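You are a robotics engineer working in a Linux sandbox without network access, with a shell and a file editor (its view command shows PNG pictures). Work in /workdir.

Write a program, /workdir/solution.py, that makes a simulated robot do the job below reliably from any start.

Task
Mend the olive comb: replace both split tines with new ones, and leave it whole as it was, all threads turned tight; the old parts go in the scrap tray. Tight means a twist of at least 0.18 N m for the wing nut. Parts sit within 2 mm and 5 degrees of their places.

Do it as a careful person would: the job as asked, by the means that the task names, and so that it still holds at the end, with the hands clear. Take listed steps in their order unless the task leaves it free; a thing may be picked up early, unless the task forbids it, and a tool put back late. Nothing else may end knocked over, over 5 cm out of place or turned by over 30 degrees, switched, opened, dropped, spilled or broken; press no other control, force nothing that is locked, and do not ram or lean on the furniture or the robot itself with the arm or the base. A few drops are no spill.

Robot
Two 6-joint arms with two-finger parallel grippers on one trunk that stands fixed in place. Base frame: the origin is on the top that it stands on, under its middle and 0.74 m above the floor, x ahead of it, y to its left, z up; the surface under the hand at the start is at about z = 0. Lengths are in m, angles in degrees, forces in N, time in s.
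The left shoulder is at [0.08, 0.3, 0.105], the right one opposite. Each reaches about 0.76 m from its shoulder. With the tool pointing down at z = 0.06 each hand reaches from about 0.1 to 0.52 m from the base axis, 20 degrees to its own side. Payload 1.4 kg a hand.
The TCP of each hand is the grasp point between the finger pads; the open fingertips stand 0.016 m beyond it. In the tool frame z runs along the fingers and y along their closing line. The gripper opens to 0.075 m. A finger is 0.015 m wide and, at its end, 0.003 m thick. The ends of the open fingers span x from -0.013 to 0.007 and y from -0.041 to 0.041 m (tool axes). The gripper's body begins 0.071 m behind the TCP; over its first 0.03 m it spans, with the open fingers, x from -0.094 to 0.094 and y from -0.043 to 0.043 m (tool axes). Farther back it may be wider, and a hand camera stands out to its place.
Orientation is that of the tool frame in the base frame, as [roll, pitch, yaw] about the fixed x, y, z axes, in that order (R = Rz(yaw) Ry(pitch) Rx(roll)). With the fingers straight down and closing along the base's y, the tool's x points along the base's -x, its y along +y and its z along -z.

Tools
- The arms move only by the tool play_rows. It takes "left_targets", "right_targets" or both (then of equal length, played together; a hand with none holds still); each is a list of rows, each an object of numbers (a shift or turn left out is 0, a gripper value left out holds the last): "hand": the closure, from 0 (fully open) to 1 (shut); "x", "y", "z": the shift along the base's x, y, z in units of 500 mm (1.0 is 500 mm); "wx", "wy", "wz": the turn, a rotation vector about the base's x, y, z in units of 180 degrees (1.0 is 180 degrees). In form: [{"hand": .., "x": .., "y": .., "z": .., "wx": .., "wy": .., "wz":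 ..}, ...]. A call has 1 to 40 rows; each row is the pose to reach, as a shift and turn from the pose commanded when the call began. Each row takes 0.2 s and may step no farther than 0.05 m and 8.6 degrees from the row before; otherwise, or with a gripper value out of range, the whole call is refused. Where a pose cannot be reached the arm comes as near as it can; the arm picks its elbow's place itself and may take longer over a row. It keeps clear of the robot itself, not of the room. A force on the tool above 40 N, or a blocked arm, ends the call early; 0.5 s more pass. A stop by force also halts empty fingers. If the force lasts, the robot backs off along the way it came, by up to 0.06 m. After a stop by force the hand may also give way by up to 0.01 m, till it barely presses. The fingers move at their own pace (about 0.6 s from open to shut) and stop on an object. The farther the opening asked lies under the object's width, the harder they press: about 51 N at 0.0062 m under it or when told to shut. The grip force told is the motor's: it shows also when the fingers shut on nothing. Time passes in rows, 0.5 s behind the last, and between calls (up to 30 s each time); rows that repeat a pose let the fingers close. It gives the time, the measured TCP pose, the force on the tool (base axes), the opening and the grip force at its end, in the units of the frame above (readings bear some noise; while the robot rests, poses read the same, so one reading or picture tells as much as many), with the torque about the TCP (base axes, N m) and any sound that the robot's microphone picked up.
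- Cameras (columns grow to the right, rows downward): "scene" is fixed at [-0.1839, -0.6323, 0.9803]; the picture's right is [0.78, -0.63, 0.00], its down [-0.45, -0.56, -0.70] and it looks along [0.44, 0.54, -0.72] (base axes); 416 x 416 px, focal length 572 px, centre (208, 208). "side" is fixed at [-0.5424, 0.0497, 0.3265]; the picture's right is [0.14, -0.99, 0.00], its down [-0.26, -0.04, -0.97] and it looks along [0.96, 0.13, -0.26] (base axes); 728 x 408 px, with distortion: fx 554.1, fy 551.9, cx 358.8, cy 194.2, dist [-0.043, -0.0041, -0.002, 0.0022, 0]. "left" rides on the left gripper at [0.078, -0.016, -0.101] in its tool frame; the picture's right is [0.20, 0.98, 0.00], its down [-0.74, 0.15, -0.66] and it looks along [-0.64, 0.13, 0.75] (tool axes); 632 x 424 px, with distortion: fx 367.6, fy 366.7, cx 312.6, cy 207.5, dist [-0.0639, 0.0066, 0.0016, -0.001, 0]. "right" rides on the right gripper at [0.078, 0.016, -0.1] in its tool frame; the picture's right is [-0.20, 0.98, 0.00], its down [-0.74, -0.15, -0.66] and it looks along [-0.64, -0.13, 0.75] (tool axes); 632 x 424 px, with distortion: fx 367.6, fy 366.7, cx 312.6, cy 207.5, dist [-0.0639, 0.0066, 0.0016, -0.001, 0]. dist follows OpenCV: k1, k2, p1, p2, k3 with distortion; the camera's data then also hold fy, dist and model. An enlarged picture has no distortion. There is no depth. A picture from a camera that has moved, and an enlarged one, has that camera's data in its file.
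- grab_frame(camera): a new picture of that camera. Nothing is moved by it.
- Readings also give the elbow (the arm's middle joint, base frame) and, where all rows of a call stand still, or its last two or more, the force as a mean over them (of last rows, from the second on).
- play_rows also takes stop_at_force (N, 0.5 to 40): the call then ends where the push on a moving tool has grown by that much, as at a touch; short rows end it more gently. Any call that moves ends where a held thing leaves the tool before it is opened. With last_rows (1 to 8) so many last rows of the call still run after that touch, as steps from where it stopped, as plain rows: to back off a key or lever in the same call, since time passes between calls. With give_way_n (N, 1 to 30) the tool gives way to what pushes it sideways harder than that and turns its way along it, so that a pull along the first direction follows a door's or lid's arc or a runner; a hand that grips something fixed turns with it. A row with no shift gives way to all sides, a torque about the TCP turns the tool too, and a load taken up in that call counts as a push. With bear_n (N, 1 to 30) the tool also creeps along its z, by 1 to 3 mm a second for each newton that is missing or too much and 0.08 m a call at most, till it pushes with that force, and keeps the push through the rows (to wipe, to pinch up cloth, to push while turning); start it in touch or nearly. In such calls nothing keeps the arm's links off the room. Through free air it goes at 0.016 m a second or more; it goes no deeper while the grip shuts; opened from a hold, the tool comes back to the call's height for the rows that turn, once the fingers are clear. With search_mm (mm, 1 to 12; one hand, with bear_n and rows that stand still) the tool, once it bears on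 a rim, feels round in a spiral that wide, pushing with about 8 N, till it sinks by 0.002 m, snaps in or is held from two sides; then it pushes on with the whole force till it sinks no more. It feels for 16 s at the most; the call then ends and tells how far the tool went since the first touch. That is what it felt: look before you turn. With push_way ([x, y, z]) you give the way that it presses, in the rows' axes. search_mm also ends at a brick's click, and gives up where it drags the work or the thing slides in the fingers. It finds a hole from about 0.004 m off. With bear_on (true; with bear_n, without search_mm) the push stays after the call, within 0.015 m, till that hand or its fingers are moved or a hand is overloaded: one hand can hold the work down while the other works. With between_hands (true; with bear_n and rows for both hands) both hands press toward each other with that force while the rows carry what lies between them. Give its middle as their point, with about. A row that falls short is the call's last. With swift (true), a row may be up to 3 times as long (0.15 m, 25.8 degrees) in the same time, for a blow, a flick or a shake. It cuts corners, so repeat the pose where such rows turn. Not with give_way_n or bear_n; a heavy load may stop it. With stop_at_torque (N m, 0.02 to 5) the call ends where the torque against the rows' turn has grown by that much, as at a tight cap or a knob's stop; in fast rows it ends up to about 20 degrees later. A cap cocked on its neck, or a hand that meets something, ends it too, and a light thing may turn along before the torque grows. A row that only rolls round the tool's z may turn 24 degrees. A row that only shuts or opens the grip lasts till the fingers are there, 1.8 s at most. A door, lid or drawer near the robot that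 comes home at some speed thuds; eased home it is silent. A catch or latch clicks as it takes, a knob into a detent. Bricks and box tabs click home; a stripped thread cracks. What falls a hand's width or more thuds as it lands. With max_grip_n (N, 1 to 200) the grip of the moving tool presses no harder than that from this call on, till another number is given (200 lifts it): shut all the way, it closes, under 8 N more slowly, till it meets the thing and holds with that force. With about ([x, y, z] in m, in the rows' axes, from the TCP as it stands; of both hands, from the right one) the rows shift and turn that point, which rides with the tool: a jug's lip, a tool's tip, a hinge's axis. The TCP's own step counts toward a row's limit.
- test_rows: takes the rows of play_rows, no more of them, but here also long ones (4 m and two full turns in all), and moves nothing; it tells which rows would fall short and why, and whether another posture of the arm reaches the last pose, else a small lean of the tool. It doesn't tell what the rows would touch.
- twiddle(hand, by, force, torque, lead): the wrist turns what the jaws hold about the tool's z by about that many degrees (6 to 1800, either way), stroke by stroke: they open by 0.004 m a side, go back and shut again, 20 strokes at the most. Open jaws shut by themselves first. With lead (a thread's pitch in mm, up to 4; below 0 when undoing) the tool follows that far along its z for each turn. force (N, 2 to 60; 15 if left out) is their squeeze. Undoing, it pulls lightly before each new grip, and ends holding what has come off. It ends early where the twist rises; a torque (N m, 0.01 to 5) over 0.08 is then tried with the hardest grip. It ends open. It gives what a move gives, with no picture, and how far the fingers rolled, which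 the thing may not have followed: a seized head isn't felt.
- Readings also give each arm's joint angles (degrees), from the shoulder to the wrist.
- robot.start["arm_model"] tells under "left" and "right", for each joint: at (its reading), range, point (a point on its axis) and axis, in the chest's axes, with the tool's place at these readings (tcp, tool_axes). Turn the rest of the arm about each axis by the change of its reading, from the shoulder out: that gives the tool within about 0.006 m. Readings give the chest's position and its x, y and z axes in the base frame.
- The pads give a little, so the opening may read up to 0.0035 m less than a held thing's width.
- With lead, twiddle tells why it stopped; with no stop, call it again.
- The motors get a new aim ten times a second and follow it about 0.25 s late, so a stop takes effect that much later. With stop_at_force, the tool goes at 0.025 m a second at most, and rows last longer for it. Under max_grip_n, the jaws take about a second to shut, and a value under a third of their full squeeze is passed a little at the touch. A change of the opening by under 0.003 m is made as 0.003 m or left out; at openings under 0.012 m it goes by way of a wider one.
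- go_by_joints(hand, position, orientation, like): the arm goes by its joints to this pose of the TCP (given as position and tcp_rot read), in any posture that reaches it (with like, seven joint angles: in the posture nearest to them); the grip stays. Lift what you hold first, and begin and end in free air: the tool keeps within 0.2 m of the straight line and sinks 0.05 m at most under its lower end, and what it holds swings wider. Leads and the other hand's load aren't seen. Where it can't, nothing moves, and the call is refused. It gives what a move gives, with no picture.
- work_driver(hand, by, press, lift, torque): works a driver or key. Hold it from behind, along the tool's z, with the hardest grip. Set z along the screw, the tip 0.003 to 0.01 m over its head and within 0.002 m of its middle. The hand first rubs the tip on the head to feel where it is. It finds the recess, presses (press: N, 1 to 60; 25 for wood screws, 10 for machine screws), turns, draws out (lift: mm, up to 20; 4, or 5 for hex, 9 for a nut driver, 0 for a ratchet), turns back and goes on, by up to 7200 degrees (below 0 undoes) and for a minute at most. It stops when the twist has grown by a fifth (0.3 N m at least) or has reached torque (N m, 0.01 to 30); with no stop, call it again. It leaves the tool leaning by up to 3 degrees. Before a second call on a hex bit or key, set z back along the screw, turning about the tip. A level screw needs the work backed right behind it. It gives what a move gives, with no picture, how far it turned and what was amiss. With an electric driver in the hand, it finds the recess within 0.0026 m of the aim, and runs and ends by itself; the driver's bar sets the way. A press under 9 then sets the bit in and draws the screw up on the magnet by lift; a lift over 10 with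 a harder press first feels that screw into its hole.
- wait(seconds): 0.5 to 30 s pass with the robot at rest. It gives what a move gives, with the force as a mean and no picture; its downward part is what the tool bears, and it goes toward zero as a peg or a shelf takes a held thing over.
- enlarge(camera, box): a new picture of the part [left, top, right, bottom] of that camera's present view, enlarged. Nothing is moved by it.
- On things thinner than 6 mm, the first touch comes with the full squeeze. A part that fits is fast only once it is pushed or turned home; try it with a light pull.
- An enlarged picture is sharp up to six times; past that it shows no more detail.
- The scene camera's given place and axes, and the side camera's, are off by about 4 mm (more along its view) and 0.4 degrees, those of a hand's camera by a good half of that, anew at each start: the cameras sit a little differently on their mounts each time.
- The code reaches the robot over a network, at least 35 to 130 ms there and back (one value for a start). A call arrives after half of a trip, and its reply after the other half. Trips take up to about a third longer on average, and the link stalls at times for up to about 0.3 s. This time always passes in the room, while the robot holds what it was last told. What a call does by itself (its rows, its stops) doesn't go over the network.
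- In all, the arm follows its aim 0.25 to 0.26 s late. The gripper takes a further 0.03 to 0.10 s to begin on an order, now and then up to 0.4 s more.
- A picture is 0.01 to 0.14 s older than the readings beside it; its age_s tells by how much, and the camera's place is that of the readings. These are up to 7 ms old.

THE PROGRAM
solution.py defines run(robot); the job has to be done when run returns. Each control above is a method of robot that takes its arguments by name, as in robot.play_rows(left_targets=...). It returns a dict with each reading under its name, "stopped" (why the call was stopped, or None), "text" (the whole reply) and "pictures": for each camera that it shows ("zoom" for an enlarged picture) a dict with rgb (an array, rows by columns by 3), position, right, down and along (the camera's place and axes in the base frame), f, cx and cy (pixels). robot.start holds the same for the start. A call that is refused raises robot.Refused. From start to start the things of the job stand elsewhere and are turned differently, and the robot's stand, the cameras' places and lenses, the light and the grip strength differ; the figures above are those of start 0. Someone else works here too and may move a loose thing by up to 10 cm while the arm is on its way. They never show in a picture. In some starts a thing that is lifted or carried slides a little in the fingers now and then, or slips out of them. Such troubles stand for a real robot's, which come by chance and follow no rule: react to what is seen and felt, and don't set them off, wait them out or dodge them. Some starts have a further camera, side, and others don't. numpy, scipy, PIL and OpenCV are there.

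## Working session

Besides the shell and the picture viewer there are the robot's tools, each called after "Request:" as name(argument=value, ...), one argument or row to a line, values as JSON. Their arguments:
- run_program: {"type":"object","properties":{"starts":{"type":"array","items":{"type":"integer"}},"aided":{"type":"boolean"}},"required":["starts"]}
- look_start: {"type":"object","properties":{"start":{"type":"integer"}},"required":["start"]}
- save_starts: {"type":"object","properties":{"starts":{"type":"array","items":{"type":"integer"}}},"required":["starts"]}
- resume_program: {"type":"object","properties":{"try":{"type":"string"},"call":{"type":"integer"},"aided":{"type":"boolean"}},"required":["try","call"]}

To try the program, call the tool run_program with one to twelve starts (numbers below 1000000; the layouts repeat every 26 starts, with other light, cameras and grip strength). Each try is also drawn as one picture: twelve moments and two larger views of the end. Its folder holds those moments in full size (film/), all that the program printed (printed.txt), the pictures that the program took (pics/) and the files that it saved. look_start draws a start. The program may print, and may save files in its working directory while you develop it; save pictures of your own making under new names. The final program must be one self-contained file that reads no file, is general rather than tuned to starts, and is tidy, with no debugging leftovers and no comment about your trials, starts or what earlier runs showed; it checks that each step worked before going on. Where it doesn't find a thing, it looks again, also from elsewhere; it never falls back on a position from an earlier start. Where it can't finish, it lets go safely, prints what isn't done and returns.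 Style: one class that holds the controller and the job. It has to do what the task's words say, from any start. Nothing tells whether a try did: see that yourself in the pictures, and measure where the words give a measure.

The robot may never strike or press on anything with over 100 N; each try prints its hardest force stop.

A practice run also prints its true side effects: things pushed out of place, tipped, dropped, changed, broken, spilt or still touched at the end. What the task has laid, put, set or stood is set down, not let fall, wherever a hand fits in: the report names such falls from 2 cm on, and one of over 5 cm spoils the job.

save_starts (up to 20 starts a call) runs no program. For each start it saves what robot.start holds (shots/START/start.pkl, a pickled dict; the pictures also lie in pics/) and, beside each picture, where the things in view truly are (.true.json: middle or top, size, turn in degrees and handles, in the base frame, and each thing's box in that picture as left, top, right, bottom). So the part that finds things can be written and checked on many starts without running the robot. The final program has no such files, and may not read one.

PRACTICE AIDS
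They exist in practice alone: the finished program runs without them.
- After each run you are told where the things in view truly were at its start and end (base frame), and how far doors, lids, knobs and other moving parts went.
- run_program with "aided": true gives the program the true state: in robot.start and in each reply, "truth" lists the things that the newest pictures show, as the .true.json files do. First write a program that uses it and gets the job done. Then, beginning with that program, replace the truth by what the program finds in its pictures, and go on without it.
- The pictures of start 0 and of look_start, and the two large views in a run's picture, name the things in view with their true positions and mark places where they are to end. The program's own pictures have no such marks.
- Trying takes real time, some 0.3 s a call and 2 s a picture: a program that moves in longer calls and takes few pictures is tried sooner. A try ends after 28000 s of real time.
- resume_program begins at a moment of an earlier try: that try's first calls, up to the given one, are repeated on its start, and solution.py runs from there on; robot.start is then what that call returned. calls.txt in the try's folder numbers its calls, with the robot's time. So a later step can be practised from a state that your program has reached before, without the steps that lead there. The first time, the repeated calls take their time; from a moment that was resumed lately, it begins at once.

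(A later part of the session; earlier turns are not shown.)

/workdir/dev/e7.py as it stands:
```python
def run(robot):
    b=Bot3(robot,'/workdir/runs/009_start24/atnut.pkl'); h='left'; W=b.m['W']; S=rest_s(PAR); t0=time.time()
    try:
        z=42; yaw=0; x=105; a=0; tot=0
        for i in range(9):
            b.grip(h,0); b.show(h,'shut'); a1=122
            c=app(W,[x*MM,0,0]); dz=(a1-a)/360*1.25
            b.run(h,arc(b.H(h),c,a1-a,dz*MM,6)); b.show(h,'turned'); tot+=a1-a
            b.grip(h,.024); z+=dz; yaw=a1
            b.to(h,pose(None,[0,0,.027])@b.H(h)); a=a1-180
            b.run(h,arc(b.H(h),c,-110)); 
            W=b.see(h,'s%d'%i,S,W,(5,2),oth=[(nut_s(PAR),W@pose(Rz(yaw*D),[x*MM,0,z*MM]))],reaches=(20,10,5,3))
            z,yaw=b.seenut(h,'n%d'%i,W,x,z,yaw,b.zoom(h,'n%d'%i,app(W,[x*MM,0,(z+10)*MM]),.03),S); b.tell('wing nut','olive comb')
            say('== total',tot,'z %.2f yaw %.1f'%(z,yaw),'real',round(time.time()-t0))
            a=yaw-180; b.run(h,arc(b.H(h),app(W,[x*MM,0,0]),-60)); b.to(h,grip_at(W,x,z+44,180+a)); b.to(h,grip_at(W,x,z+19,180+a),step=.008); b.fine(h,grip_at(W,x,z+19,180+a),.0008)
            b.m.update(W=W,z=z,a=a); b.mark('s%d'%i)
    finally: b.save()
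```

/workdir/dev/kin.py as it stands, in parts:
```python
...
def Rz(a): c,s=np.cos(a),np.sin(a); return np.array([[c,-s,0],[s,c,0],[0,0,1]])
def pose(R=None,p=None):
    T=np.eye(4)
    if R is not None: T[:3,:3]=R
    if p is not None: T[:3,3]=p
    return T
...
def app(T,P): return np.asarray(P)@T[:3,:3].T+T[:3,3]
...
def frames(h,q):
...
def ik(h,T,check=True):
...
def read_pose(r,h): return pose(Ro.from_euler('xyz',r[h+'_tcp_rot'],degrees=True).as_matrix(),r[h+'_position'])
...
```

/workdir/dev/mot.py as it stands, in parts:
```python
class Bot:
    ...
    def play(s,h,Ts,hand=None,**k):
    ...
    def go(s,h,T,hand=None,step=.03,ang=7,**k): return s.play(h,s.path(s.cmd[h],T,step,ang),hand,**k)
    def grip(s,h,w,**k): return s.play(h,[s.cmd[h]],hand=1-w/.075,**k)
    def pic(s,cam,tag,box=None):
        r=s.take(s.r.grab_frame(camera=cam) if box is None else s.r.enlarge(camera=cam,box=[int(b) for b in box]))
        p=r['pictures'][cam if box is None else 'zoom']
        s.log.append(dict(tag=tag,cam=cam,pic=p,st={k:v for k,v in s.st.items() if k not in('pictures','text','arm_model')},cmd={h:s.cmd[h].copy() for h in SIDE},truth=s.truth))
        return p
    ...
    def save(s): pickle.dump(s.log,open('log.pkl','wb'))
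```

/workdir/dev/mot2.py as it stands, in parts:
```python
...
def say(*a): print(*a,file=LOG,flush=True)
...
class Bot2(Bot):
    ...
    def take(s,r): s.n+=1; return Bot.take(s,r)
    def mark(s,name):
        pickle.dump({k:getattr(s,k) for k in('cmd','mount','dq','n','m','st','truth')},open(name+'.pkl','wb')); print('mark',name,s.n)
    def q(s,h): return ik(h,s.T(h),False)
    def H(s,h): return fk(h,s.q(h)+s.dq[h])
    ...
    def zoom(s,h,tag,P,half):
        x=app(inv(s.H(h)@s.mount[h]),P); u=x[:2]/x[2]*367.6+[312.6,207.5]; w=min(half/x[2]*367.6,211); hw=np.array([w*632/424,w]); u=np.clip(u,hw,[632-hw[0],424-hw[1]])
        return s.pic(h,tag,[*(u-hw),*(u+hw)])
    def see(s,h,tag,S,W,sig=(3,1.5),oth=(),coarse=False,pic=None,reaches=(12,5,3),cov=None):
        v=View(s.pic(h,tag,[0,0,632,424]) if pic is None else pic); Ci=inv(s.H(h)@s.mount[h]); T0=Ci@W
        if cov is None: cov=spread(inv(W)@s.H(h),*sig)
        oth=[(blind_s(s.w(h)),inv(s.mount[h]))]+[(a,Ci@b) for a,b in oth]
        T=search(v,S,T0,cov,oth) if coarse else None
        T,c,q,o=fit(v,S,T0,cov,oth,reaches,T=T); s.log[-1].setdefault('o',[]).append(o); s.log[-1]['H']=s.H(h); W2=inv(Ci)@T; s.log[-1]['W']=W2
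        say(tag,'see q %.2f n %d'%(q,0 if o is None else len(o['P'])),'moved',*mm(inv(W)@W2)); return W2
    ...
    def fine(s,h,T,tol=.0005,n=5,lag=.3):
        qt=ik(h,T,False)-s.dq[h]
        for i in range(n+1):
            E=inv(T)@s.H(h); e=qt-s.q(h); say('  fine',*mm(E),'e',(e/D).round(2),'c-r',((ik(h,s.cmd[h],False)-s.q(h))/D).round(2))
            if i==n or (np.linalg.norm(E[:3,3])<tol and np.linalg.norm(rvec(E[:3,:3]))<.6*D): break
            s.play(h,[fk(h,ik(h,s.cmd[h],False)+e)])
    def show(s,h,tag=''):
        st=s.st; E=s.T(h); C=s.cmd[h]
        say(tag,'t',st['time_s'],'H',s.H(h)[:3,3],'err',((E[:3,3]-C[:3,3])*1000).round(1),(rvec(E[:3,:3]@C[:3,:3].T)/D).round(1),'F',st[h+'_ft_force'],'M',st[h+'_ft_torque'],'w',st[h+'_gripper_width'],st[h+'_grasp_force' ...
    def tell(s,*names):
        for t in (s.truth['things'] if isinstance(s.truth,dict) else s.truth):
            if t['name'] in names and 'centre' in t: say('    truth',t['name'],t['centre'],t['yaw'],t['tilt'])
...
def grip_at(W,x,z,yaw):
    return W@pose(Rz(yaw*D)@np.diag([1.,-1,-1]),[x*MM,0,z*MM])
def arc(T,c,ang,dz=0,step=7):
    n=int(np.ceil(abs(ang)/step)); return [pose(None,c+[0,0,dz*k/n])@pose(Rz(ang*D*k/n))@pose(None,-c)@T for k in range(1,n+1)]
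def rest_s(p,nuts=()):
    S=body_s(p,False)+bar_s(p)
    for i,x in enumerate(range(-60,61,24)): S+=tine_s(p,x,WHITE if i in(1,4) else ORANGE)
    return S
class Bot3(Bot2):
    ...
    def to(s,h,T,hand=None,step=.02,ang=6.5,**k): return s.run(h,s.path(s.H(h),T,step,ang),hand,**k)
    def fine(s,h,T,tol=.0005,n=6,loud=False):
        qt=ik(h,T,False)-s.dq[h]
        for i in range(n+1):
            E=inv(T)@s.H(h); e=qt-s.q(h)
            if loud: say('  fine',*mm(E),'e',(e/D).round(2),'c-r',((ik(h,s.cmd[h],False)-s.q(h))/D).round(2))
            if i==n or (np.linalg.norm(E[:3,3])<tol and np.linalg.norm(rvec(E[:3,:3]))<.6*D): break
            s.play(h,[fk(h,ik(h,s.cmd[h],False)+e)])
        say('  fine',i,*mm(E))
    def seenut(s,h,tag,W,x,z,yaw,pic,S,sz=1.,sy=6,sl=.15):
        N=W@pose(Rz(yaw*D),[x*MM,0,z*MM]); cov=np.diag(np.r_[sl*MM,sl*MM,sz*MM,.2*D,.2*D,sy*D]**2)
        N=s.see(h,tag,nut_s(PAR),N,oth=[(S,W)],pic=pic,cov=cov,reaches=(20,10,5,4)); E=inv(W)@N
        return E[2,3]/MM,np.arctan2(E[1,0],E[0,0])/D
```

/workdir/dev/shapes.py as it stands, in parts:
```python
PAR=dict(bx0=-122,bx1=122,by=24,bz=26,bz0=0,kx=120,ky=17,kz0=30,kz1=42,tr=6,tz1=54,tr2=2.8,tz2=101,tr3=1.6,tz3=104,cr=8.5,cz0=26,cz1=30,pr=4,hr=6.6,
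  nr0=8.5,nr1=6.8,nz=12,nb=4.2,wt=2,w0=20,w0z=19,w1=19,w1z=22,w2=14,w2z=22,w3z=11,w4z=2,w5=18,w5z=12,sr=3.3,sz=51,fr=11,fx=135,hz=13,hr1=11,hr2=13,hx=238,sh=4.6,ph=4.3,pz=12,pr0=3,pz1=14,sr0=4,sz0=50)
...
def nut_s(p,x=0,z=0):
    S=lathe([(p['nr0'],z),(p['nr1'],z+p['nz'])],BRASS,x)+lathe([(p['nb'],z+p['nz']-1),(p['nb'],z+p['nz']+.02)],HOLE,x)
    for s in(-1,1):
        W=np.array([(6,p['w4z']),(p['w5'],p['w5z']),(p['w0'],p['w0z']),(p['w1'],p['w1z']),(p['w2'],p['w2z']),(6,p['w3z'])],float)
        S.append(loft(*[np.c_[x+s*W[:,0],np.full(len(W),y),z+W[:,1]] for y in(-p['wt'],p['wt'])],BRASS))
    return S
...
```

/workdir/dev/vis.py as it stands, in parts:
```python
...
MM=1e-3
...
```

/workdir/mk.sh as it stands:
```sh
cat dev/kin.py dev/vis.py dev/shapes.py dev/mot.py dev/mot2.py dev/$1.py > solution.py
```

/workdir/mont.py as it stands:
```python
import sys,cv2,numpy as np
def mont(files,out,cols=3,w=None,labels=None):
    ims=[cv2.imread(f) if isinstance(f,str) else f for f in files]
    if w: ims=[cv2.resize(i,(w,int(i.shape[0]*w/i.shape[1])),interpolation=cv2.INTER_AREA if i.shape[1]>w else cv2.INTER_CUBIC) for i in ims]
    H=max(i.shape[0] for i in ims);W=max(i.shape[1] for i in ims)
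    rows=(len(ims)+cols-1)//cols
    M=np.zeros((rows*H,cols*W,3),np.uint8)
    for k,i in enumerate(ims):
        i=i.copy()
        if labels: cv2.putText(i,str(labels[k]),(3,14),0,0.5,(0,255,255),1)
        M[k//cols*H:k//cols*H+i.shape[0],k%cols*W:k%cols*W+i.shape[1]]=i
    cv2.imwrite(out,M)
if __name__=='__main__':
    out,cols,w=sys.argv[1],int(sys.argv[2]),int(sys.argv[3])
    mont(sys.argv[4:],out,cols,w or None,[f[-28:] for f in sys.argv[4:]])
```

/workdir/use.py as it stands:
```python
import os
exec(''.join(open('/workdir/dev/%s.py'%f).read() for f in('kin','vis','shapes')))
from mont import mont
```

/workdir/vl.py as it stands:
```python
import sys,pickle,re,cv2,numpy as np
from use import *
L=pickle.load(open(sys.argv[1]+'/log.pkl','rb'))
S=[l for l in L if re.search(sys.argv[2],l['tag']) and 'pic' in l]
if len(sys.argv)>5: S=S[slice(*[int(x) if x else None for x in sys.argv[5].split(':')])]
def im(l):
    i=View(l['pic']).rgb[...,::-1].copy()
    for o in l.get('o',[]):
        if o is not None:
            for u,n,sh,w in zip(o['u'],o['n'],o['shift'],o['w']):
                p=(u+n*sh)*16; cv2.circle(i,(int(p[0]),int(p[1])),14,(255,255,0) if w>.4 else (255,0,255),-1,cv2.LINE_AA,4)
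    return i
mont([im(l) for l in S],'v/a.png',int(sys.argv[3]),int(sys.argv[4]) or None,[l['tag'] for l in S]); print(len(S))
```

```bash
cd /workdir && grep -v "truth wing nut \[0.[23][089]" runs/012_start24/log.txt | cut -c1-170 | grep -v "^shut"; python3 vl.py runs/012_start24 '^(n|s)[0158]' 4 380
```

```text
turned t 23.2 H [0.2593 0.1472 0.063 ] err [-0.  -2.2  0.1] [-0.1  0.2 -0.9] F [1.9, -0.3, 0.8] M [-0.22, -0.04, -0.01] w 0.0161 49.9
s0 see q 0.69 n 292 moved [0.7 0.6 0.1] [ 0.3  0.  -0.3]
n0 see q 0.62 n 202 moved [ 0.1  0.1 -0.2] [ 0.1  0.  -0.9]
    truth olive comb [0.272, 0.194, 0.026] -101.0 0
    truth wing nut [0.263, 0.148, 0.053] 20.0 0
== total 122 z 42.21 yaw 121.1 real 25
  fine 1 [0.1 0.  0.8] [0.2 0.  0.1]
turned t 42.5 H [0.2591 0.1472 0.0624] err [ 0.5 -0.9 -0.2] [-0.2  0.3 -0.9] F [0.8, -1.6, 0.4] M [-0.22, -0.05, -0.05] w 0.0161 50.4
s1 see q 0.70 n 281 moved [ 0.6 -0.1  0.1] [ 0.1 -0.1 -0. ]
n1 see q 0.61 n 196 moved [ 0.2  0.1 -0.1] [ 0.1  0.  -0.3]
    truth olive comb [0.272, 0.194, 0.026] -101.0 0
    truth wing nut [0.263, 0.148, 0.054] -159.0 0
== total 302.92954662671747 z 42.70 yaw 121.7 real 65
  fine 0 [-0.3  0.1 -0.7] [-0.2  0.  -0.1]
turned t 61.1 H [0.2592 0.1461 0.0646] err [ 0.6 -1.3 -0.2] [ 0.1 -0.  -0.6] F [4.0, -1.1, 0.3] M [-0.25, -0.09, -0.1] w 0.0161 50.1
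s2 see q 0.72 n 295 moved [ 0.4  0.4 -0.2] [-0.1  0.   0.4]
n2 see q 0.63 n 189 moved [ 0.3 -0.   0.6] [ 0.1  0.1 -0.7]
    truth olive comb [0.273, 0.193, 0.026] -101.0 0
    truth wing nut [0.264, 0.147, 0.054] 20.0 0
== total 483.23020898616807 z 43.88 yaw 121.3 real 104
  fine 4 [-0.6 -0.1 -0.3] [ 0.4 -0.1  0.2]
turned t 82.4 H [0.26   0.1458 0.0649] err [ 0.1 -1.2 -0.5] [ 0.1  0.3 -0.8] F [1.1, -0.8, 0.2] M [-0.25, -0.03, -0.07] w 0.0161 50.0
s3 see q 0.71 n 272 moved [ 0.2 -0.5  0.5] [0.  0.1 0. ]
n3 see q 0.61 n 207 moved [ 0.2  0.1 -0.7] [ 0.1  0.1 -1.6]
    truth olive comb [0.272, 0.193, 0.026] -101.0 0
    truth wing nut [0.263, 0.147, 0.055] -160.0 0
== total 663.9159544267272 z 43.85 yaw 120.4 real 140
  fine 5 [-0.2 -0.6  0.4] [ 0.  -0.1 -0.1]
turned t 104.9 H [0.2585 0.1458 0.0651] err [-1.2 -1.  -0.5] [ 0.   0.5 -0.7] F [-1.6, 0.6, 0.1] M [-0.08, -0.01, -0.01] w 0.0161 49.7
s4 see q 0.69 n 293 moved [ 0.6 -2.1 -0.3] [-0.2  0.   0.4]
n4 see q 0.62 n 186 moved [0.1 0.1 0.2] [ 0.   0.1 -0.4]
    truth olive comb [0.271, 0.193, 0.026] -101.0 0
    truth wing nut [0.262, 0.147, 0.056] 21.0 0
== total 845.4755289615626 z 44.68 yaw 121.6 real 180
  fine 0 [-0.2 -0.4 -0. ] [-0.2 -0.  -0. ]
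turned t 123.4 H [0.259  0.1447 0.0656] err [ 1.2 -1.8 -0.1] [ 0.1  0.4 -1. ] F [1.1, 0.8, 0.8] M [-0.29, -0.11, -0.05] w 0.0161 50.9
s5 see q 0.71 n 297 moved [ 1.5 -1.3 -0.6] [-0.  -0.1  0.7]
n5 see q 0.63 n 185 moved [ 0.1  0.1 -0. ] [ 0.1  0.  -1.6]
    truth olive comb [0.27, 0.192, 0.026] -100.0 0
    truth wing nut [0.262, 0.146, 0.056] -159.0 0
== total 1025.851256777025 z 45.29 yaw 120.4 real 217
  fine 6 [ 0.3  0.5 -0.9] [-0.2 -0.1  0.1]
turned t 146.4 H [0.2586 0.1439 0.0666] err [ 1.8 -1.1 -0.4] [-0.  -0.2 -0.7] F [-1.2, -0.4, -0.5] M [0.01, -0.08, -0.04] w 0.0161 49.8
s6 see q 0.68 n 268 moved [ 0.4 -0.3  1. ] [0.1 0.  0.1]
n6 see q 0.60 n 214 moved [ 0.2  0.1 -0.3] [ 0.1  0.1 -0.7]
    truth olive comb [0.27, 0.191, 0.026] -100.0 0
    truth wing nut [0.262, 0.145, 0.057] 22.0 0
== total 1207.4613785294512 z 45.64 yaw 121.3 real 251
  fine 4 [ 0.  -0.5 -0.5] [ 0.2 -0.1  0. ]
turned t 167.9 H [0.2579 0.1443 0.0674] err [ 1.2 -0.7 -0.4] [ 0.1 -0.  -0.6] F [3.6, -1.8, 1.9] M [0.01, 0.11, -0.01] w 0.0161 50.5
s7 see q 0.70 n 263 moved [-0.2 -0.4 -0.3] [-0.  -0.1 -0. ]
n7 see q 0.60 n 214 moved [ 0.2  0.1 -0. ] [ 0.1  0.  -0.1]
    truth olive comb [0.269, 0.192, 0.026] -100.0 0
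    truth wing nut [0.261, 0.145, 0.058] -157.0 0
== total 1388.1674551662823 z 46.27 yaw 121.9 real 281
  fine 0 [-0.4  0.4  0.1] [-0.2  0.1  0.1]
turned t 186.5 H [0.2567 0.1434 0.0665] err [ 0.4 -1.3 -0. ] [-0.1  0.2 -0.9] F [1.9, -0.6, 1.5] M [-0.19, -0.09, -0.06] w 0.0161 50.0
s8 see q 0.65 n 265 moved [ 1.  -4.5  0.2] [ 0.1 -0.   2.1]
n8 see q 0.62 n 190 moved [0.2 0.1 0. ] [ 0.1  0.  -2.3]
    truth olive comb [0.267, 0.191, 0.026] -98.0 0
    truth wing nut [0.26, 0.144, 0.058] 22.0 0
== total 1568.2973203339764 z 46.91 yaw 119.7 real 312
  fine 6 [-0.6 -1.1  1.3] [ 0.3 -0.1 -0.1]
8
```

View /workdir/v/a.png

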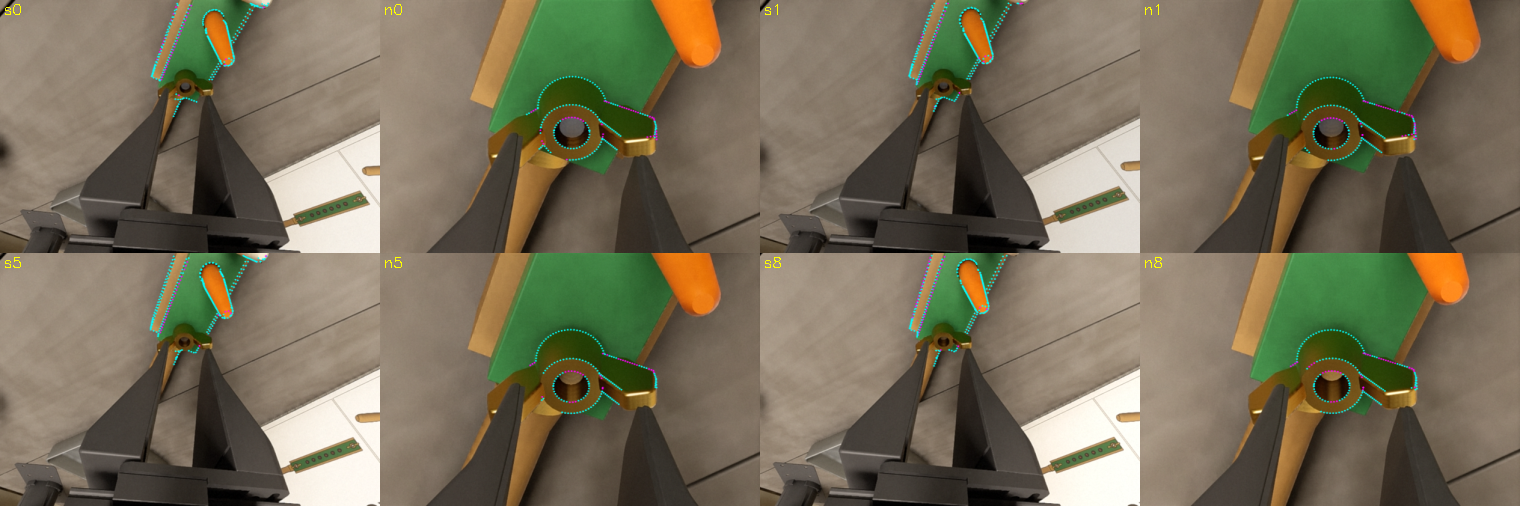

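```bash
cd /workdir && head -30 runs/012_start24/calls.txt | tail -12; cat >> dev/mot2.py <<'EOF'
class Timed:
    def __init__(s,r): s.r=r; s.start=r.start; s.T={}; s.t=r.start['time_s']
    def __getattr__(s,n):
        f=getattr(s.r,n)
        def g(**k):
            t=time.time(); r=f(**k); sim=r.get('time_s',s.t)-s.t; s.t+=sim; s.T.setdefault(n,[]).append((time.time()-t,sim)); return r
        return g
    def report(s):
        for n,v in s.T.items(): v=np.array(v); say(n,len(v),'real %.1f sim %.1f'%tuple(v.sum(0)),np.linalg.lstsq(np.c_[v[:,1],v[:,1]*0+1],v[:,0],rcond=None)[0])
def stir_at(W,x,z,yaw,ang,rho=14.5):
    """closed fingertip at height z on a circle round the stud"""
    T=grip_at(W,x,z+15.3,yaw); T[:3,3]+=W[:3,:3]@Rz(ang*D)@[rho*MM,0,0]+T[:3,0]*2*MM; return T
EOF
cat > dev/e8.py <<'EOF'
def run(robot):
    robot=Timed(robot); b=Bot3(robot,'/workdir/runs/009_start24/atnut.pkl'); h='left'; W=b.m['W']; S=rest_s(PAR); t0=time.time()
    def look(i,W,z,yaw):
        W=b.see(h,'s%d'%i,S,W,(5,2),oth=[(nut_s(PAR),W@pose(Rz(yaw*D),[x*MM,0,z*MM]))],reaches=(20,10,5,3))
        z,yaw=b.seenut(h,'n%d'%i,W,x,z,yaw,b.zoom(h,'n%d'%i,app(W,[x*MM,0,(z+10)*MM]),.03),S,sy=12); b.tell('wing nut','olive comb')
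        say('== z %.2f yaw %.1f'%(z,yaw),'real',round(time.time()-t0)); return W,z,yaw
    try:
        z=42; yaw=45; x=105; hy=180+30
        b.grip(h,0); b.run(h,arc(b.H(h),app(W,[x*MM,0,0]),45,0,6)); b.grip(h,.024); b.to(h,grip_at(W,x,z+55,hy)); b.grip(h,0,max_grip_n=15)
        W,z,yaw=look(0,W,z,yaw)
        for i,(n,st) in enumerate(((1,20),(2,30),(2,45))):
            a0=yaw-90; b.to(h,stir_at(W,x,z+28,hy,a0)); b.to(h,stir_at(W,x,z+13.5,hy,a0),step=.008); b.show(h,'in')
            A=np.arange(st,n*360+60+1,st); b.run(h,[stir_at(W,x,z+13.5+a/360*1.25,hy,a0+a) for a in A]); b.show(h,'stirred'); b.pic(h,'p%d'%i,[150,40,480,260])
            z+=n*1.25; b.to(h,grip_at(W,x,z+55,hy)); W,z,yaw=look(i+1,W,z,yaw)
            b.m.update(W=W,z=z,yaw=yaw); b.mark('s%d'%i)
    finally: b.save(); robot.report()
EOF
sh mk.sh e8
```

```text
19 15.1 s play_rows
20 15.9 s play_rows
21 16.6 s play_rows
22 17.4 s play_rows
23 17.5 s enlarge
24 18.5 s play_rows
25 23.2 s play_rows
26 24.2 s play_rows
27 25.2 s play_rows
28 29.0 s play_rows
29 29.0 s enlarge
30 29.2 s enlarge
```

Request:
resume_program(
  try="009_start24",
  call=23,
  aided=true,
)

```text
start 24: the program ran to its end; ended at 49 s after 28 calls; force stops 0; side effects: none; picture: runs/013_start24/film.png
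truly, at the start (base frame, m): olive comb middle [0.272, 0.194, 0.026], turned -101.0 degrees; tine middle [0.295, 0.31, 0.058], turned -101.0 degrees; tine middle [0.594, 0.417, 0.054], turned -135.0 degrees; tine middle [0.286, 0.263, 0.058], turned -101.0 degrees; tine middle [0.281, 0.239, 0.058], turned -101.0 degrees; tine middle [0.559, 0.382, 0.054], turned -135.0 degrees; tine middle [0.272, 0.192, 0.058], turned -101.0 degrees; keeper bar middle [0.284, 0.251, 0.036], turned -101.0 degrees; wing nut middle [0.304, 0.354, 0.053], turned -101.0 degrees; wing nut middle [0.263, 0.148, 0.053], turned -101.0 degrees; split tine middle [0.291, 0.286, 0.058], turned -101.0 degrees; split tine middle [0.277, 0.216, 0.058], turned -101.0 degrees; scrap tray top [0.203, -0.137, 0.004], turned -136.0 degrees; scrap tray middle [0.203, -0.137, 0.014], turned -136.0 degrees; leaflet middle [0.587, 0.087, 0.133], turned -122.0 degrees
truly, at the end (base frame, m): olive comb middle [0.27, 0.179, 0.026], turned -100.0 degrees; tine middle [0.291, 0.296, 0.058], turned -100.0 degrees; tine middle [0.594, 0.417, 0.054], turned -135.0 degrees; tine middle [0.282, 0.248, 0.058], turned -100.0 degrees; tine middle [0.278, 0.225, 0.058], turned -100.0 degrees; tine middle [0.559, 0.382, 0.054], turned -135.0 degrees; tine middle [0.269, 0.177, 0.058], turned -100.0 degrees; keeper bar middle [0.28, 0.237, 0.036], turned -100.0 degrees; wing nut middle [0.299, 0.34, 0.053], turned -100.0 degrees; wing nut middle [0.262, 0.133, 0.053], turned -53.0 degrees; split tine middle [0.287, 0.272, 0.058], turned -100.0 degrees; split tine middle [0.274, 0.201, 0.058], turned -100.0 degrees; scrap tray top [0.203, -0.137, 0.004], turned -136.0 degrees; scrap tray middle [0.203, -0.137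, 0.014], turned -136.0 degrees; leaflet middle [0.587, 0.087, 0.133], turned -122.0 degrees
mark s0 37
mark s1 44
mark s2 51
```

```bash
cd /workdir && grep -v "truth wing nut \[0.\(3\|29\)" runs/013_start24/log.txt | cut -c1-170; python3 vl.py runs/013_start24 '^(p|n)' 4 380
```

```text
s0 see q 0.75 n 414 moved [ 0.6  0.  -0.6] [ 0.2 -0.3 -0.3]
n0 see q 0.67 n 215 moved [-0.   0.  -0.1] [-0.1  0.1 -0.5]
    truth olive comb [0.272, 0.194, 0.026] -101.0 0
    truth wing nut [0.263, 0.148, 0.053] -57.0 0
== z 41.93 yaw 44.5 real 15
in t 26.9 H [0.2456 0.1422 0.0697] err [-0.9 -0.3 -0.5] [-0.1 -0.  -0.2] F [1.6, -2.4, 1.4] M [0.0, 0.05, -0.01] w 0.0 0.1
stirred t 31.7 H [0.2581 0.1349 0.073 ] err [-2.3 -0.7 -0.5] [-0.5  0.2 -0.1] F [-1.5, 1.7, -1.1] M [-0.03, -0.01, 0.01] w 0.0 0.1
s1 see q 0.41 n 401 moved [-6.1  4.9 -0.3] [1.1 0.4 1.9]
n1 see q 0.21 n 227 moved [ 0. -0.  0.] [ 0.  -0.  -5.1]
    truth olive comb [0.279, 0.2, 0.026] -100.0 0
    truth wing nut [0.271, 0.154, 0.053] -52.0 0
== z 43.20 yaw 39.4 real 27
in t 34.7 H [0.2549 0.1456 0.0744] err [ 2.4 -0.   3.8] [-0.2 -0.2  0.1] F [1.2, -0.6, 1.4] M [0.04, 0.06, -0.01] w 0.0 0.0
stirred t 40.5 H [0.2646 0.1436 0.0749] err [-2.7  3.7 -0.2] [ 0.6 -0.2  0.2] F [-4.6, 1.9, -1.5] M [0.03, -0.08, 0.0] w 0.0 0.3
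s2 see q 0.30 n 419 moved [-0.7 -5.4 -0.9] [-0.1 -0.7 -2.1]
n2 see q 0.10 n 290 moved [-0.   0.  -0.5] [-0.  -0.  -5.1]
    truth olive comb [0.27, 0.189, 0.026] -102.0 0
    truth wing nut [0.26, 0.143, 0.053] -54.0 0
== z 45.18 yaw 34.3 real 42
in t 43.7 H [0.2447 0.1512 0.0805] err [1.2 0.2 8.1] [-0.1 -0.3 -0.4] F [2.8, -1.6, 6.9] M [0.02, 0.07, -0.04] w 0.0 0.0
stirred t 47.7 H [0.2454 0.1533 0.0773] err [-6.5 10.6 -0.3] [1.8 1.1 0.2] F [-2.7, 4.0, -0.8] M [-0.02, -0.01, 0.02] w 0.0 0.1
s3 see q 0.56 n 405 moved [-3.1 -0.7  2.1] [-0.9  0.4  1.5]
n3 see q 0.02 n 194 moved [-0.   0.  -0.1] [-0.  -0.  -3.3]
    truth olive comb [0.27, 0.179, 0.026] -100.0 0
    truth wing nut [0.262, 0.133, 0.053] -53.0 0
== z 47.62 yaw 31.0 real 57
play_rows 17 real 50.7 sim 31.2 [ 2.11   -0.8888]
enlarge 11 real 6.1 sim 0.0 [0.     0.5532]
7
```

View /workdir/v/a.png

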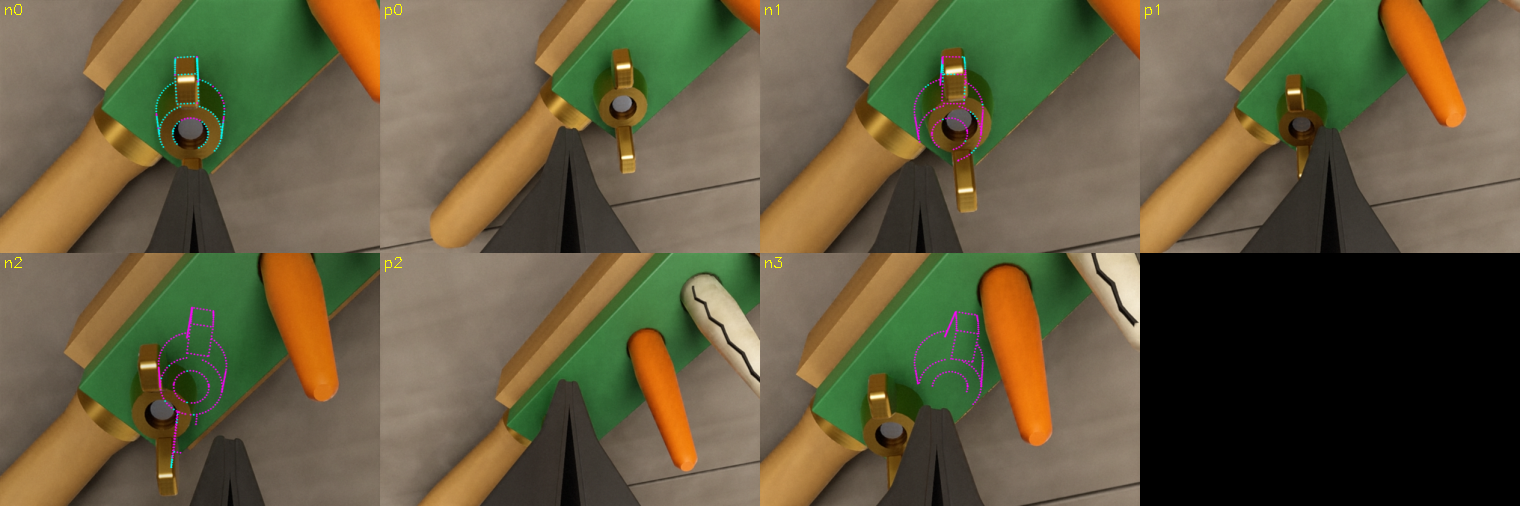

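```bash
cd /workdir && for d in runs/006_* runs/007_*; do echo $d $(stat -c %y $d/log.pkl $d/film.png | cut -c12-19) $(tail -1 $d/calls.txt); done; ls -la --time-style=full-iso runs/007_start50/pics | sed -n '4,6p;$p' | cut -c30-;  ls -la --time-style=full-iso runs/007_start76/pics | sed -n '4,6p;$p'| cut -c30-
cat > dev/e9.py <<'EOF'
def run(robot):
    robot=Timed(robot); b=Bot3(robot,'/workdir/runs/009_start24/atnut.pkl'); h='left'; W=b.m['W']; S=rest_s(PAR); t0=time.time()
    try:
        x=105; c=app(W,[x*MM,0,0])
        b.grip(h,0); b.run(h,arc(b.H(h),c,90,0,6)); b.show(h,'loose'); b.mark('loose')
        for i in range(14):
            b.run(h,arc(b.H(h),c,-10,0,2.5)); b.show(h,'%d'%(80-10*i)); b.pic(h,'t%d'%i,[0,0,632,424]); b.tell('wing nut')
    finally: b.save(); robot.report()
EOF
sh mk.sh e9
```

```text
runs/006_start1 12:17:33 00:00:00 26 17.4 s enlarge
runs/006_start11 12:17:08 00:00:00 26 18.2 s enlarge
runs/006_start14 12:17:35 00:00:00 26 16.5 s enlarge
runs/006_start16 12:17:07 00:00:00 26 16.6 s enlarge
runs/006_start19 12:17:22 00:00:00 26 17.9 s enlarge
runs/006_start2 12:17:08 00:00:00 26 16.7 s enlarge
runs/006_start20 12:17:05 00:00:00 26 15.9 s enlarge
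runs/006_start23 12:17:21 00:00:00 26 16.5 s enlarge
runs/006_start24 12:17:21 00:00:00 26 16.4 s enlarge
runs/006_start4 12:17:21 00:00:00 26 16.4 s enlarge
runs/006_start5 12:17:33 00:00:00 26 16.0 s enlarge
runs/006_start6 12:17:36 00:00:00 26 17.4 s enlarge
runs/007_start50 12:23:58 00:00:00 161 121.3 s grab_frame
runs/007_start76 12:23:57 00:00:00 161 127.5 s grab_frame
75 1970-01-01 00:00:00.000000000 +0000 000_left.json
17 1970-01-01 00:00:00.000000000 +0000 000_left.png
78 1970-01-01 00:00:00.000000000 +0000 000_right.json
22 1970-01-01 00:00:00.000000000 +0000 180_left.png
74 1970-01-01 00:00:00.000000000 +0000 000_left.json
13 1970-01-01 00:00:00.000000000 +0000 000_left.png
77 1970-01-01 00:00:00.000000000 +0000 000_right.json
95 1970-01-01 00:00:00.000000000 +0000 181_left.png
```

Request:
resume_program(
  try="009_start24",
  call=23,
  aided=true,
)

```text
start 24: the program ran to its end; ended at 42 s after 30 calls; force stops 0; side effects: comb nut is still touched; picture: runs/014_start24/film.png
truly, at the start (base frame, m): olive comb middle [0.272, 0.194, 0.026], turned -101.0 degrees; tine middle [0.295, 0.31, 0.058], turned -101.0 degrees; tine middle [0.594, 0.417, 0.054], turned -135.0 degrees; tine middle [0.286, 0.263, 0.058], turned -101.0 degrees; tine middle [0.281, 0.239, 0.058], turned -101.0 degrees; tine middle [0.559, 0.382, 0.054], turned -135.0 degrees; tine middle [0.272, 0.192, 0.058], turned -101.0 degrees; keeper bar middle [0.284, 0.251, 0.036], turned -101.0 degrees; wing nut middle [0.304, 0.354, 0.053], turned -101.0 degrees; wing nut middle [0.263, 0.148, 0.053], turned -101.0 degrees; split tine middle [0.291, 0.286, 0.058], turned -101.0 degrees; split tine middle [0.277, 0.216, 0.058], turned -101.0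 degrees; scrap tray top [0.203, -0.137, 0.004], turned -136.0 degrees; scrap tray middle [0.203, -0.137, 0.014], turned -136.0 degrees; leaflet middle [0.587, 0.087, 0.133], turned -122.0 degrees
truly, at the end (base frame, m): olive comb middle [0.273, 0.193, 0.026], turned -101.0 degrees; tine middle [0.296, 0.309, 0.058], turned -101.0 degrees; tine middle [0.594, 0.417, 0.054], turned -135.0 degrees; tine middle [0.287, 0.262, 0.058], turned -101.0 degrees; tine middle [0.282, 0.238, 0.058], turned -101.0 degrees; tine middle [0.559, 0.382, 0.054], turned -135.0 degrees; tine middle [0.272, 0.191, 0.058], turned -101.0 degrees; keeper bar middle [0.284, 0.25, 0.036], turned -101.0 degrees; wing nut middle [0.305, 0.353, 0.053], turned -101.0 degrees; wing nut middle [0.263, 0.147, 0.053], turned -141.0 degrees; split tine middle [0.291, 0.285, 0.058], turned -101.0 degrees; split tine middle [0.277, 0.215, 0.058], turned -101.0 degrees; scrap tray top [0.203, -0.137, 0.004], turned -136.0 degrees; scrap tray middle [0.203, -0.137, 0.014], turned -136.0 degrees; leaflet middle [0.587, 0.087, 0.133], turned -122.0 degrees
mark loose 25
```

```bash
cd /workdir && grep -v "truth wing nut \[0.\(3\|29\)" runs/014_start24/log.txt | cut -c1-170 | sed 's/ H \[[^]]*\]//'
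```

```text
loose t 22.1 err [-0.  -1.8  0.4] [-0.   0.3 -0.7] F [3.1, -1.8, 1.1] M [-0.04, -0.03, -0.02] w 0.0161 49.9
80 t 23.5 err [-1.   0.7 -0.1] [-0.2 -0.1  0.9] F [-3.6, 2.2, 0.3] M [0.14, 0.02, 0.11] w 0.0161 50.4
    truth wing nut [0.263, 0.148, 0.053] -21.0 0
70 t 24.9 err [0.2 0.9 0. ] [-0.3 -0.3  0.8] F [0.7, 0.8, 0.5] M [0.11, 0.1, 0.05] w 0.0161 50.1
    truth wing nut [0.263, 0.148, 0.053] -31.0 0
60 t 26.4 err [1.2 0.5 0. ] [-0.2 -0.1  1.1] F [2.0, -1.1, 0.7] M [0.11, 0.02, 0.03] w 0.0161 49.6
    truth wing nut [0.263, 0.148, 0.053] -40.0 0
50 t 27.9 err [ 1.6  0.  -0. ] [ 0.  -0.1  1. ] F [2.1, -0.2, -0.3] M [-0.09, -0.04, 0.06] w 0.0161 49.9
    truth wing nut [0.263, 0.148, 0.053] -50.0 0
40 t 29.3 err [ 1.8  0.2 -0.1] [ 0.1 -0.   1. ] F [2.9, -1.7, 0.7] M [-0.08, -0.09, 0.09] w 0.0161 50.2
    truth wing nut [0.263, 0.148, 0.053] -59.0 0
30 t 30.7 err [ 2.2 -0.5 -0.3] [0.2 0.  1.1] F [2.6, -1.4, 0.8] M [0.0, -0.1, 0.08] w 0.0161 49.9
    truth wing nut [0.263, 0.148, 0.053] -69.0 0
20 t 32.2 err [ 1.7 -0.3 -0.1] [0.4 0.  1.2] F [1.8, -0.4, 1.1] M [-0.07, -0.11, 0.04] w 0.0161 49.7
    truth wing nut [0.263, 0.147, 0.053] -78.0 0
10 t 33.7 err [ 1.7 -0.1 -0.1] [0.2 0.  1. ] F [1.1, 2.2, 0.7] M [-0.17, 0.08, 0.08] w 0.0161 50.5
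    truth wing nut [0.264, 0.147, 0.053] -87.0 0
0 t 35.2 err [ 1.6 -0.3  0. ] [ 0.  -0.1  1.1] F [3.6, -3.0, 0.7] M [0.11, 0.08, 0.15] w 0.0161 50.3
    truth wing nut [0.263, 0.147, 0.053] -96.0 0
-10 t 36.6 err [ 1.9 -0.1 -0.1] [0.2 0.  1.2] F [2.5, -1.2, 1.2] M [0.04, -0.02, 0.08] w 0.0161 50.4
    truth wing nut [0.263, 0.147, 0.053] -106.0 0
-20 t 38.0 err [ 1.9 -0.3 -0.3] [ 0.2 -0.   1.6] F [0.9, -1.2, 1.3] M [-0.07, -0.11, 0.12] w 0.0161 49.8
    truth wing nut [0.263, 0.147, 0.053] -114.0 0
-30 t 39.5 err [ 1.6 -0.3  0. ] [0.1 0.1 1.5] F [1.2, -0.4, 1.5] M [-0.05, -0.11, 0.15] w 0.0161 50.4
    truth wing nut [0.263, 0.147, 0.053] -123.0 0
-40 t 40.9 err [ 1.5 -0.2  0. ] [-0.2  0.1  1.6] F [1.4, -2.2, 0.5] M [-0.02, -0.13, 0.15] w 0.0161 50.1
    truth wing nut [0.263, 0.147, 0.053] -132.0 0
-50 t 42.4 err [ 1.3 -0.4 -0. ] [-0.1  0.1  1.5] F [0.7, -2.0, 1.6] M [-0.1, -0.07, 0.16] w 0.0161 50.3
    truth wing nut [0.263, 0.147, 0.053] -141.0 0
play_rows 16 real 81.4 sim 24.9 [ 4.5522 -1.9939]
enlarge 14 real 10.6 sim 0.0 [0.     0.7583]
```

```bash
cd /workdir && cat > dev/e9.py <<'EOF'
def run(robot):
    robot=Timed(robot); b=Bot3(robot,'/workdir/runs/009_start24/atnut.pkl'); h='left'; W=b.m['W']; S=rest_s(PAR); t0=time.time()
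    try:
        x=105; c=app(W,[x*MM,0,0]); z=42; yaw=-55
        b.grip(h,0); b.run(h,arc(b.H(h),c,-56,0,4)); b.show(h,'tight'); b.grip(h,.024); b.to(h,pose(None,[0,0,.027])@b.H(h)); b.run(h,arc(b.H(h),c,100)); 
        W=b.see(h,'s',S,W,(5,2),oth=[(nut_s(PAR),W@pose(Rz(yaw*D),[x*MM,0,z*MM]))],reaches=(20,10,5,3))
        z,yaw=b.seenut(h,'n',W,x,z,yaw,b.zoom(h,'n',app(W,[x*MM,0,(z+10)*MM]),.03),S); b.tell('wing nut'); say(z,yaw); a=yaw+180; c=app(W,[x*MM,0,0])
        b.run(h,arc(b.H(h),c,75)); b.to(h,grip_at(W,x,z+44,180+a)); b.to(h,grip_at(W,x,z+19,180+a),step=.008); b.fine(h,grip_at(W,x,z+19,180+a),.0008); b.grip(h,0); b.m['W']=W; b.mark('regrip')
        for i in range(10):
            b.run(h,arc(b.H(h),c,-12,0,3)); b.show(h,'%d'%(a-192-12*i)); b.pic(h,'t%d'%i,[0,0,632,424]); b.tell('wing nut','olive comb')
    finally: b.save(); robot.report()
EOF
sh mk.sh e9
```

```text
(no output)
```

Request:
resume_program(
  try="009_start24",
  call=23,
  aided=true,
)

```text
start 24: the program ran to its end; ended at 50 s after 33 calls; force stops 0; side effects: comb nut is still touched; picture: runs/015_start24/film.png
truly, at the start (base frame, m): olive comb middle [0.272, 0.194, 0.026], turned -101.0 degrees; tine middle [0.295, 0.31, 0.058], turned -101.0 degrees; tine middle [0.594, 0.417, 0.054], turned -135.0 degrees; tine middle [0.286, 0.263, 0.058], turned -101.0 degrees; tine middle [0.281, 0.239, 0.058], turned -101.0 degrees; tine middle [0.559, 0.382, 0.054], turned -135.0 degrees; tine middle [0.272, 0.192, 0.058], turned -101.0 degrees; keeper bar middle [0.284, 0.251, 0.036], turned -101.0 degrees; wing nut middle [0.304, 0.354, 0.053], turned -101.0 degrees; wing nut middle [0.263, 0.148, 0.053], turned -101.0 degrees; split tine middle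 [0.291, 0.286, 0.058], turned -101.0 degrees; split tine middle [0.277, 0.216, 0.058], turned -101.0 degrees; scrap tray top [0.203, -0.137, 0.004], turned -136.0 degrees; scrap tray middle [0.203, -0.137, 0.014], turned -136.0 degrees; leaflet middle [0.587, 0.087, 0.133], turned -122.0 degrees
truly, at the end (base frame, m): olive comb middle [0.309, 0.139, 0.026], turned 168.0 degrees; tine middle [0.425, 0.115, 0.058], turned 169.0 degrees; tine middle [0.594, 0.417, 0.054], turned -135.0 degrees; tine middle [0.378, 0.124, 0.058], turned 169.0 degrees; tine middle [0.354, 0.129, 0.058], turned 169.0 degrees; tine middle [0.559, 0.382, 0.054], turned -135.0 degrees; tine middle [0.307, 0.139, 0.058], turned 169.0 degrees; keeper bar middle [0.366, 0.127, 0.036], turned 169.0 degrees; wing nut middle [0.469, 0.106, 0.053], turned 169.0 degrees; wing nut middle [0.263, 0.148, 0.053], turned 121.0 degrees; split tine middle [0.401, 0.12, 0.058], turned 169.0 degrees; split tine middle [0.331, 0.134, 0.058], turned 169.0 degrees; scrap tray top [0.203, -0.137, 0.004], turned -136.0 degrees; scrap tray middle [0.203, -0.137, 0.014], turned -136.0 degrees; leaflet middle [0.594, 0.081, 0.133], turned -121.0 degrees
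mark regrip 36
```

```bash
cd /workdir && grep -v "truth wing nut \[0.\(3\|29\)" runs/015_start24/log.txt | cut -c1-170 | sed 's/ H \[[^]]*\]//'
```

```text
tight t 21.8 err [ 0.8 -2.1  0.4] [-0.3  0.1  1.1] F [0.7, -2.3, 0.2] M [-0.1, -0.09, 0.21] w 0.0158 49.9
s see q 0.72 n 494 moved [-0.4  0.8  0.2] [ 0.3 -0.1 -0.7]
n see q 0.57 n 209 moved [ 0.1 -0.1 -1. ] [0.  0.1 9.5]
    truth wing nut [0.263, 0.148, 0.053] -147.0 0
40.978575742962896 -45.47425872153757
  fine 2 [-0.2 -0.3  0.7] [ 0.   0.1 -0. ]
-57 t 37.0 err [-0.3  1.2  0. ] [0.1 0.4 1.1] F [-2.0, 1.7, -1.0] M [-0.06, -0.07, 0.1] w 0.0158 50.3
    truth olive comb [0.272, 0.195, 0.026] -103.0 0
    truth wing nut [0.262, 0.149, 0.053] -149.0 0
-69 t 38.5 err [0.3 1.3 0.1] [-0.2  0.   1. ] F [-2.4, 3.6, -0.7] M [-0.25, -0.05, 0.14] w 0.0152 49.7
    truth olive comb [0.276, 0.194, 0.026] -106.0 0
    truth wing nut [0.263, 0.149, 0.053] -152.0 0
-81 t 39.9 err [0.9 0.3 0.4] [-0.4 -0.2  1.6] F [-0.2, -1.4, 0.6] M [0.08, -0.04, 0.17] w 0.0152 50.2
    truth olive comb [0.285, 0.19, 0.026] -117.0 0
    truth wing nut [0.263, 0.149, 0.053] -163.0 0
-93 t 41.4 err [-0.3  1.4  0.1] [-0.2  0.   1.3] F [-1.4, 1.8, -0.5] M [-0.08, 0.07, 0.12] w 0.0152 49.8
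    truth olive comb [0.292, 0.186, 0.026] -128.0 0
    truth wing nut [0.263, 0.149, 0.053] -174.0 0
-105 t 42.8 err [ 0.9  1.9 -0. ] [-0.1 -0.   1.6] F [-1.4, 2.4, 0.4] M [-0.08, 0.01, 0.18] w 0.0152 49.7
    truth olive comb [0.299, 0.181, 0.026] -139.0 0
    truth wing nut [0.422, 0.287, 0.053] -138.0 0
    truth wing nut [0.263, 0.15, 0.053] 175.0 0
-117 t 44.2 err [-0.3  0.5  0.1] [-0.1  0.1  1.4] F [-0.9, 1.8, -1.3] M [-0.12, 0.05, 0.2] w 0.0152 49.7
    truth olive comb [0.304, 0.173, 0.026] -150.0 0
    truth wing nut [0.445, 0.254, 0.053] -149.0 0
    truth wing nut [0.263, 0.149, 0.053] 164.0 0
-129 t 45.7 err [ 1.6 -0.6 -0. ] [-0.3  0.   1.4] F [0.0, -0.1, -0.1] M [-0.12, 0.08, 0.16] w 0.0152 49.9
    truth olive comb [0.308, 0.163, 0.026] -161.0 0
    truth wing nut [0.462, 0.216, 0.053] -160.0 0
    truth wing nut [0.264, 0.148, 0.053] 152.0 0
-141 t 47.1 err [ 2.8 -1.1 -0.1] [-0.3 -0.   1.8] F [3.1, 0.5, 0.1] M [-0.02, 0.02, 0.2] w 0.0152 49.8
    truth olive comb [0.311, 0.154, 0.026] -172.0 0
    truth wing nut [0.472, 0.178, 0.053] -171.0 0
    truth wing nut [0.265, 0.147, 0.053] 142.0 0
-153 t 48.6 err [ 2.1 -0.9 -0.1] [-0.1 -0.   2. ] F [2.8, -1.2, 0.1] M [-0.05, 0.01, 0.23] w 0.0152 50.0
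    truth olive comb [0.312, 0.144, 0.026] 178.0 0
    truth wing nut [0.475, 0.138, 0.053] 179.0 0
    truth wing nut [0.265, 0.146, 0.053] 131.0 0
-165 t 50.0 err [0.8 2.1 0.1] [0.6 0.4 2.1] F [1.6, -1.4, -0.4] M [-0.1, -0.28, 0.13] w 0.0152 49.7
    truth olive comb [0.309, 0.139, 0.026] 168.0 1
    truth wing nut [0.469, 0.106, 0.053] 169.0 1
    truth wing nut [0.263, 0.148, 0.053] 121.0 1
play_rows 21 real 69.1 sim 32.5 [1.236  1.3777]
enlarge 12 real 7.8 sim 0.0 [0.     0.6517]
```

```bash
cd /workdir && cat >> dev/kin.py <<'EOF'
def jacobian(h,q):
    F=frames(h,q); ax=np.array([F[0][:3,2],F[1][:3,1],F[2][:3,1],F[3][:3,1],F[4][:3,2],F[5][:3,0]])
    return np.vstack([np.cross(ax,F[6][:3,3]-np.array([f[:3,3] for f in F[:6]])).T,ax.T])
EOF
cat > t2.py <<'EOF'
from use import *
h='left'; X=[];Y=[]
for r in ('013','014','015','012'):
    for l in pickle.load(open(f'runs/{r}_start24/log.pkl','rb')):
        st=l['st']; q=ik(h,read_pose(st,h),False); X.append(ik(h,l['cmd'][h],False)-q); Y.append(-jacobian(h,q).T@np.r_[st[h+'_ft_force'],st[h+'_ft_torque']])
X=np.array(X);Y=np.array(Y)
for j in range(6):
    A=np.c_[X[:,j],np.ones(len(X))]; k=np.linalg.lstsq(A,Y[:,j],rcond=None)[0]; print(j,k,(Y[:,j]-A@k).std().round(3),(X[:,j]/D).std().round(2))
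o=np.argsort(X[:,5]); print(np.c_[X[o,5]/D,Y[o,5]].round(2).T)
EOF
python3 t2.py
```

```text
0 [26.74   -0.0336] 0.192 0.22
1 [-20.575   -0.0534] 0.269 0.4
2 [69.123   0.1281] 0.586 0.51
3 [9.4495 0.1704] 0.545 0.33
4 [ 3.339  -0.0536] 0.132 0.22
5 [ 3.2606 -0.0067] 0.069 0.43
[[-0.11  0.02  0.02  0.1   0.14  0.14  0.14  0.14  0.15  0.15  0.15  0.15  0.15  0.15  0.19  0.19  0.26  0.27  0.27  0.29  0.29  0.31  0.31  0.49  0.49  0.49  0.5   0.5   0.53  0.57  0.57  0.61
   0.61  0.64  0.68  0.7   0.72  0.73  0.74  0.83  0.85  0.86  0.9   0.93  0.97  1.02  1.06  1.12  1.27  1.27  1.27  1.31  1.31  1.52  1.61]
 [ 0.08 -0.03 -0.03  0.05  0.02  0.02  0.07  0.07 -0.   -0.    0.07  0.07  0.09  0.09 -0.05 -0.05  0.16 -0.09 -0.09 -0.01 -0.01 -0.1  -0.1   0.08  0.08  0.01  0.01  0.01 -0.03 -0.09 -0.09 -0.03
  -0.03  0.01  0.01  0.08 -0.    0.03 -0.01 -0.01  0.06 -0.03 -0.04  0.11  0.16 -0.04  0.16  0.23  0.1   0.07  0.07  0.04  0.06  0.07  0.13]]
```

```bash
cd /workdir && cat > dev/e10.py <<'EOF'
def run(robot):
    robot=Timed(robot); b=Bot3(robot,'/workdir/runs/015_start24/regrip.pkl'); h='left'; W=b.m['W']
    def st(tag):
        b.take(robot.wait(seconds=.6)); b.show(h,tag); q=b.q(h); say('     dq',((ik(h,b.cmd[h],False)-q)/D).round(2),'tau',(-jacobian(h,q).T@np.r_[b.st[h+'_ft_force'],b.st[h+'_ft_torque']]).round(2))
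    try:
        x=105; c=app(W,[x*MM,0,0]); st('0')
        for i in range(3):
            b.go(h,pose(None,[0,0,-.005])@b.cmd[h],step=.003); st('press')
        b.pic(h,'p',[0,0,632,424]); b.tell('wing nut','olive comb')
        for i in range(9):
            b.play(h,arc(b.cmd[h],c,-8,0,3)); st('%d'%(-8-8*i)); b.pic(h,'t%d'%i,[0,0,632,424]); b.tell('wing nut','olive comb')
    finally: b.save(); robot.report()
EOF
sh mk.sh e10
```

```text
(no output)
```

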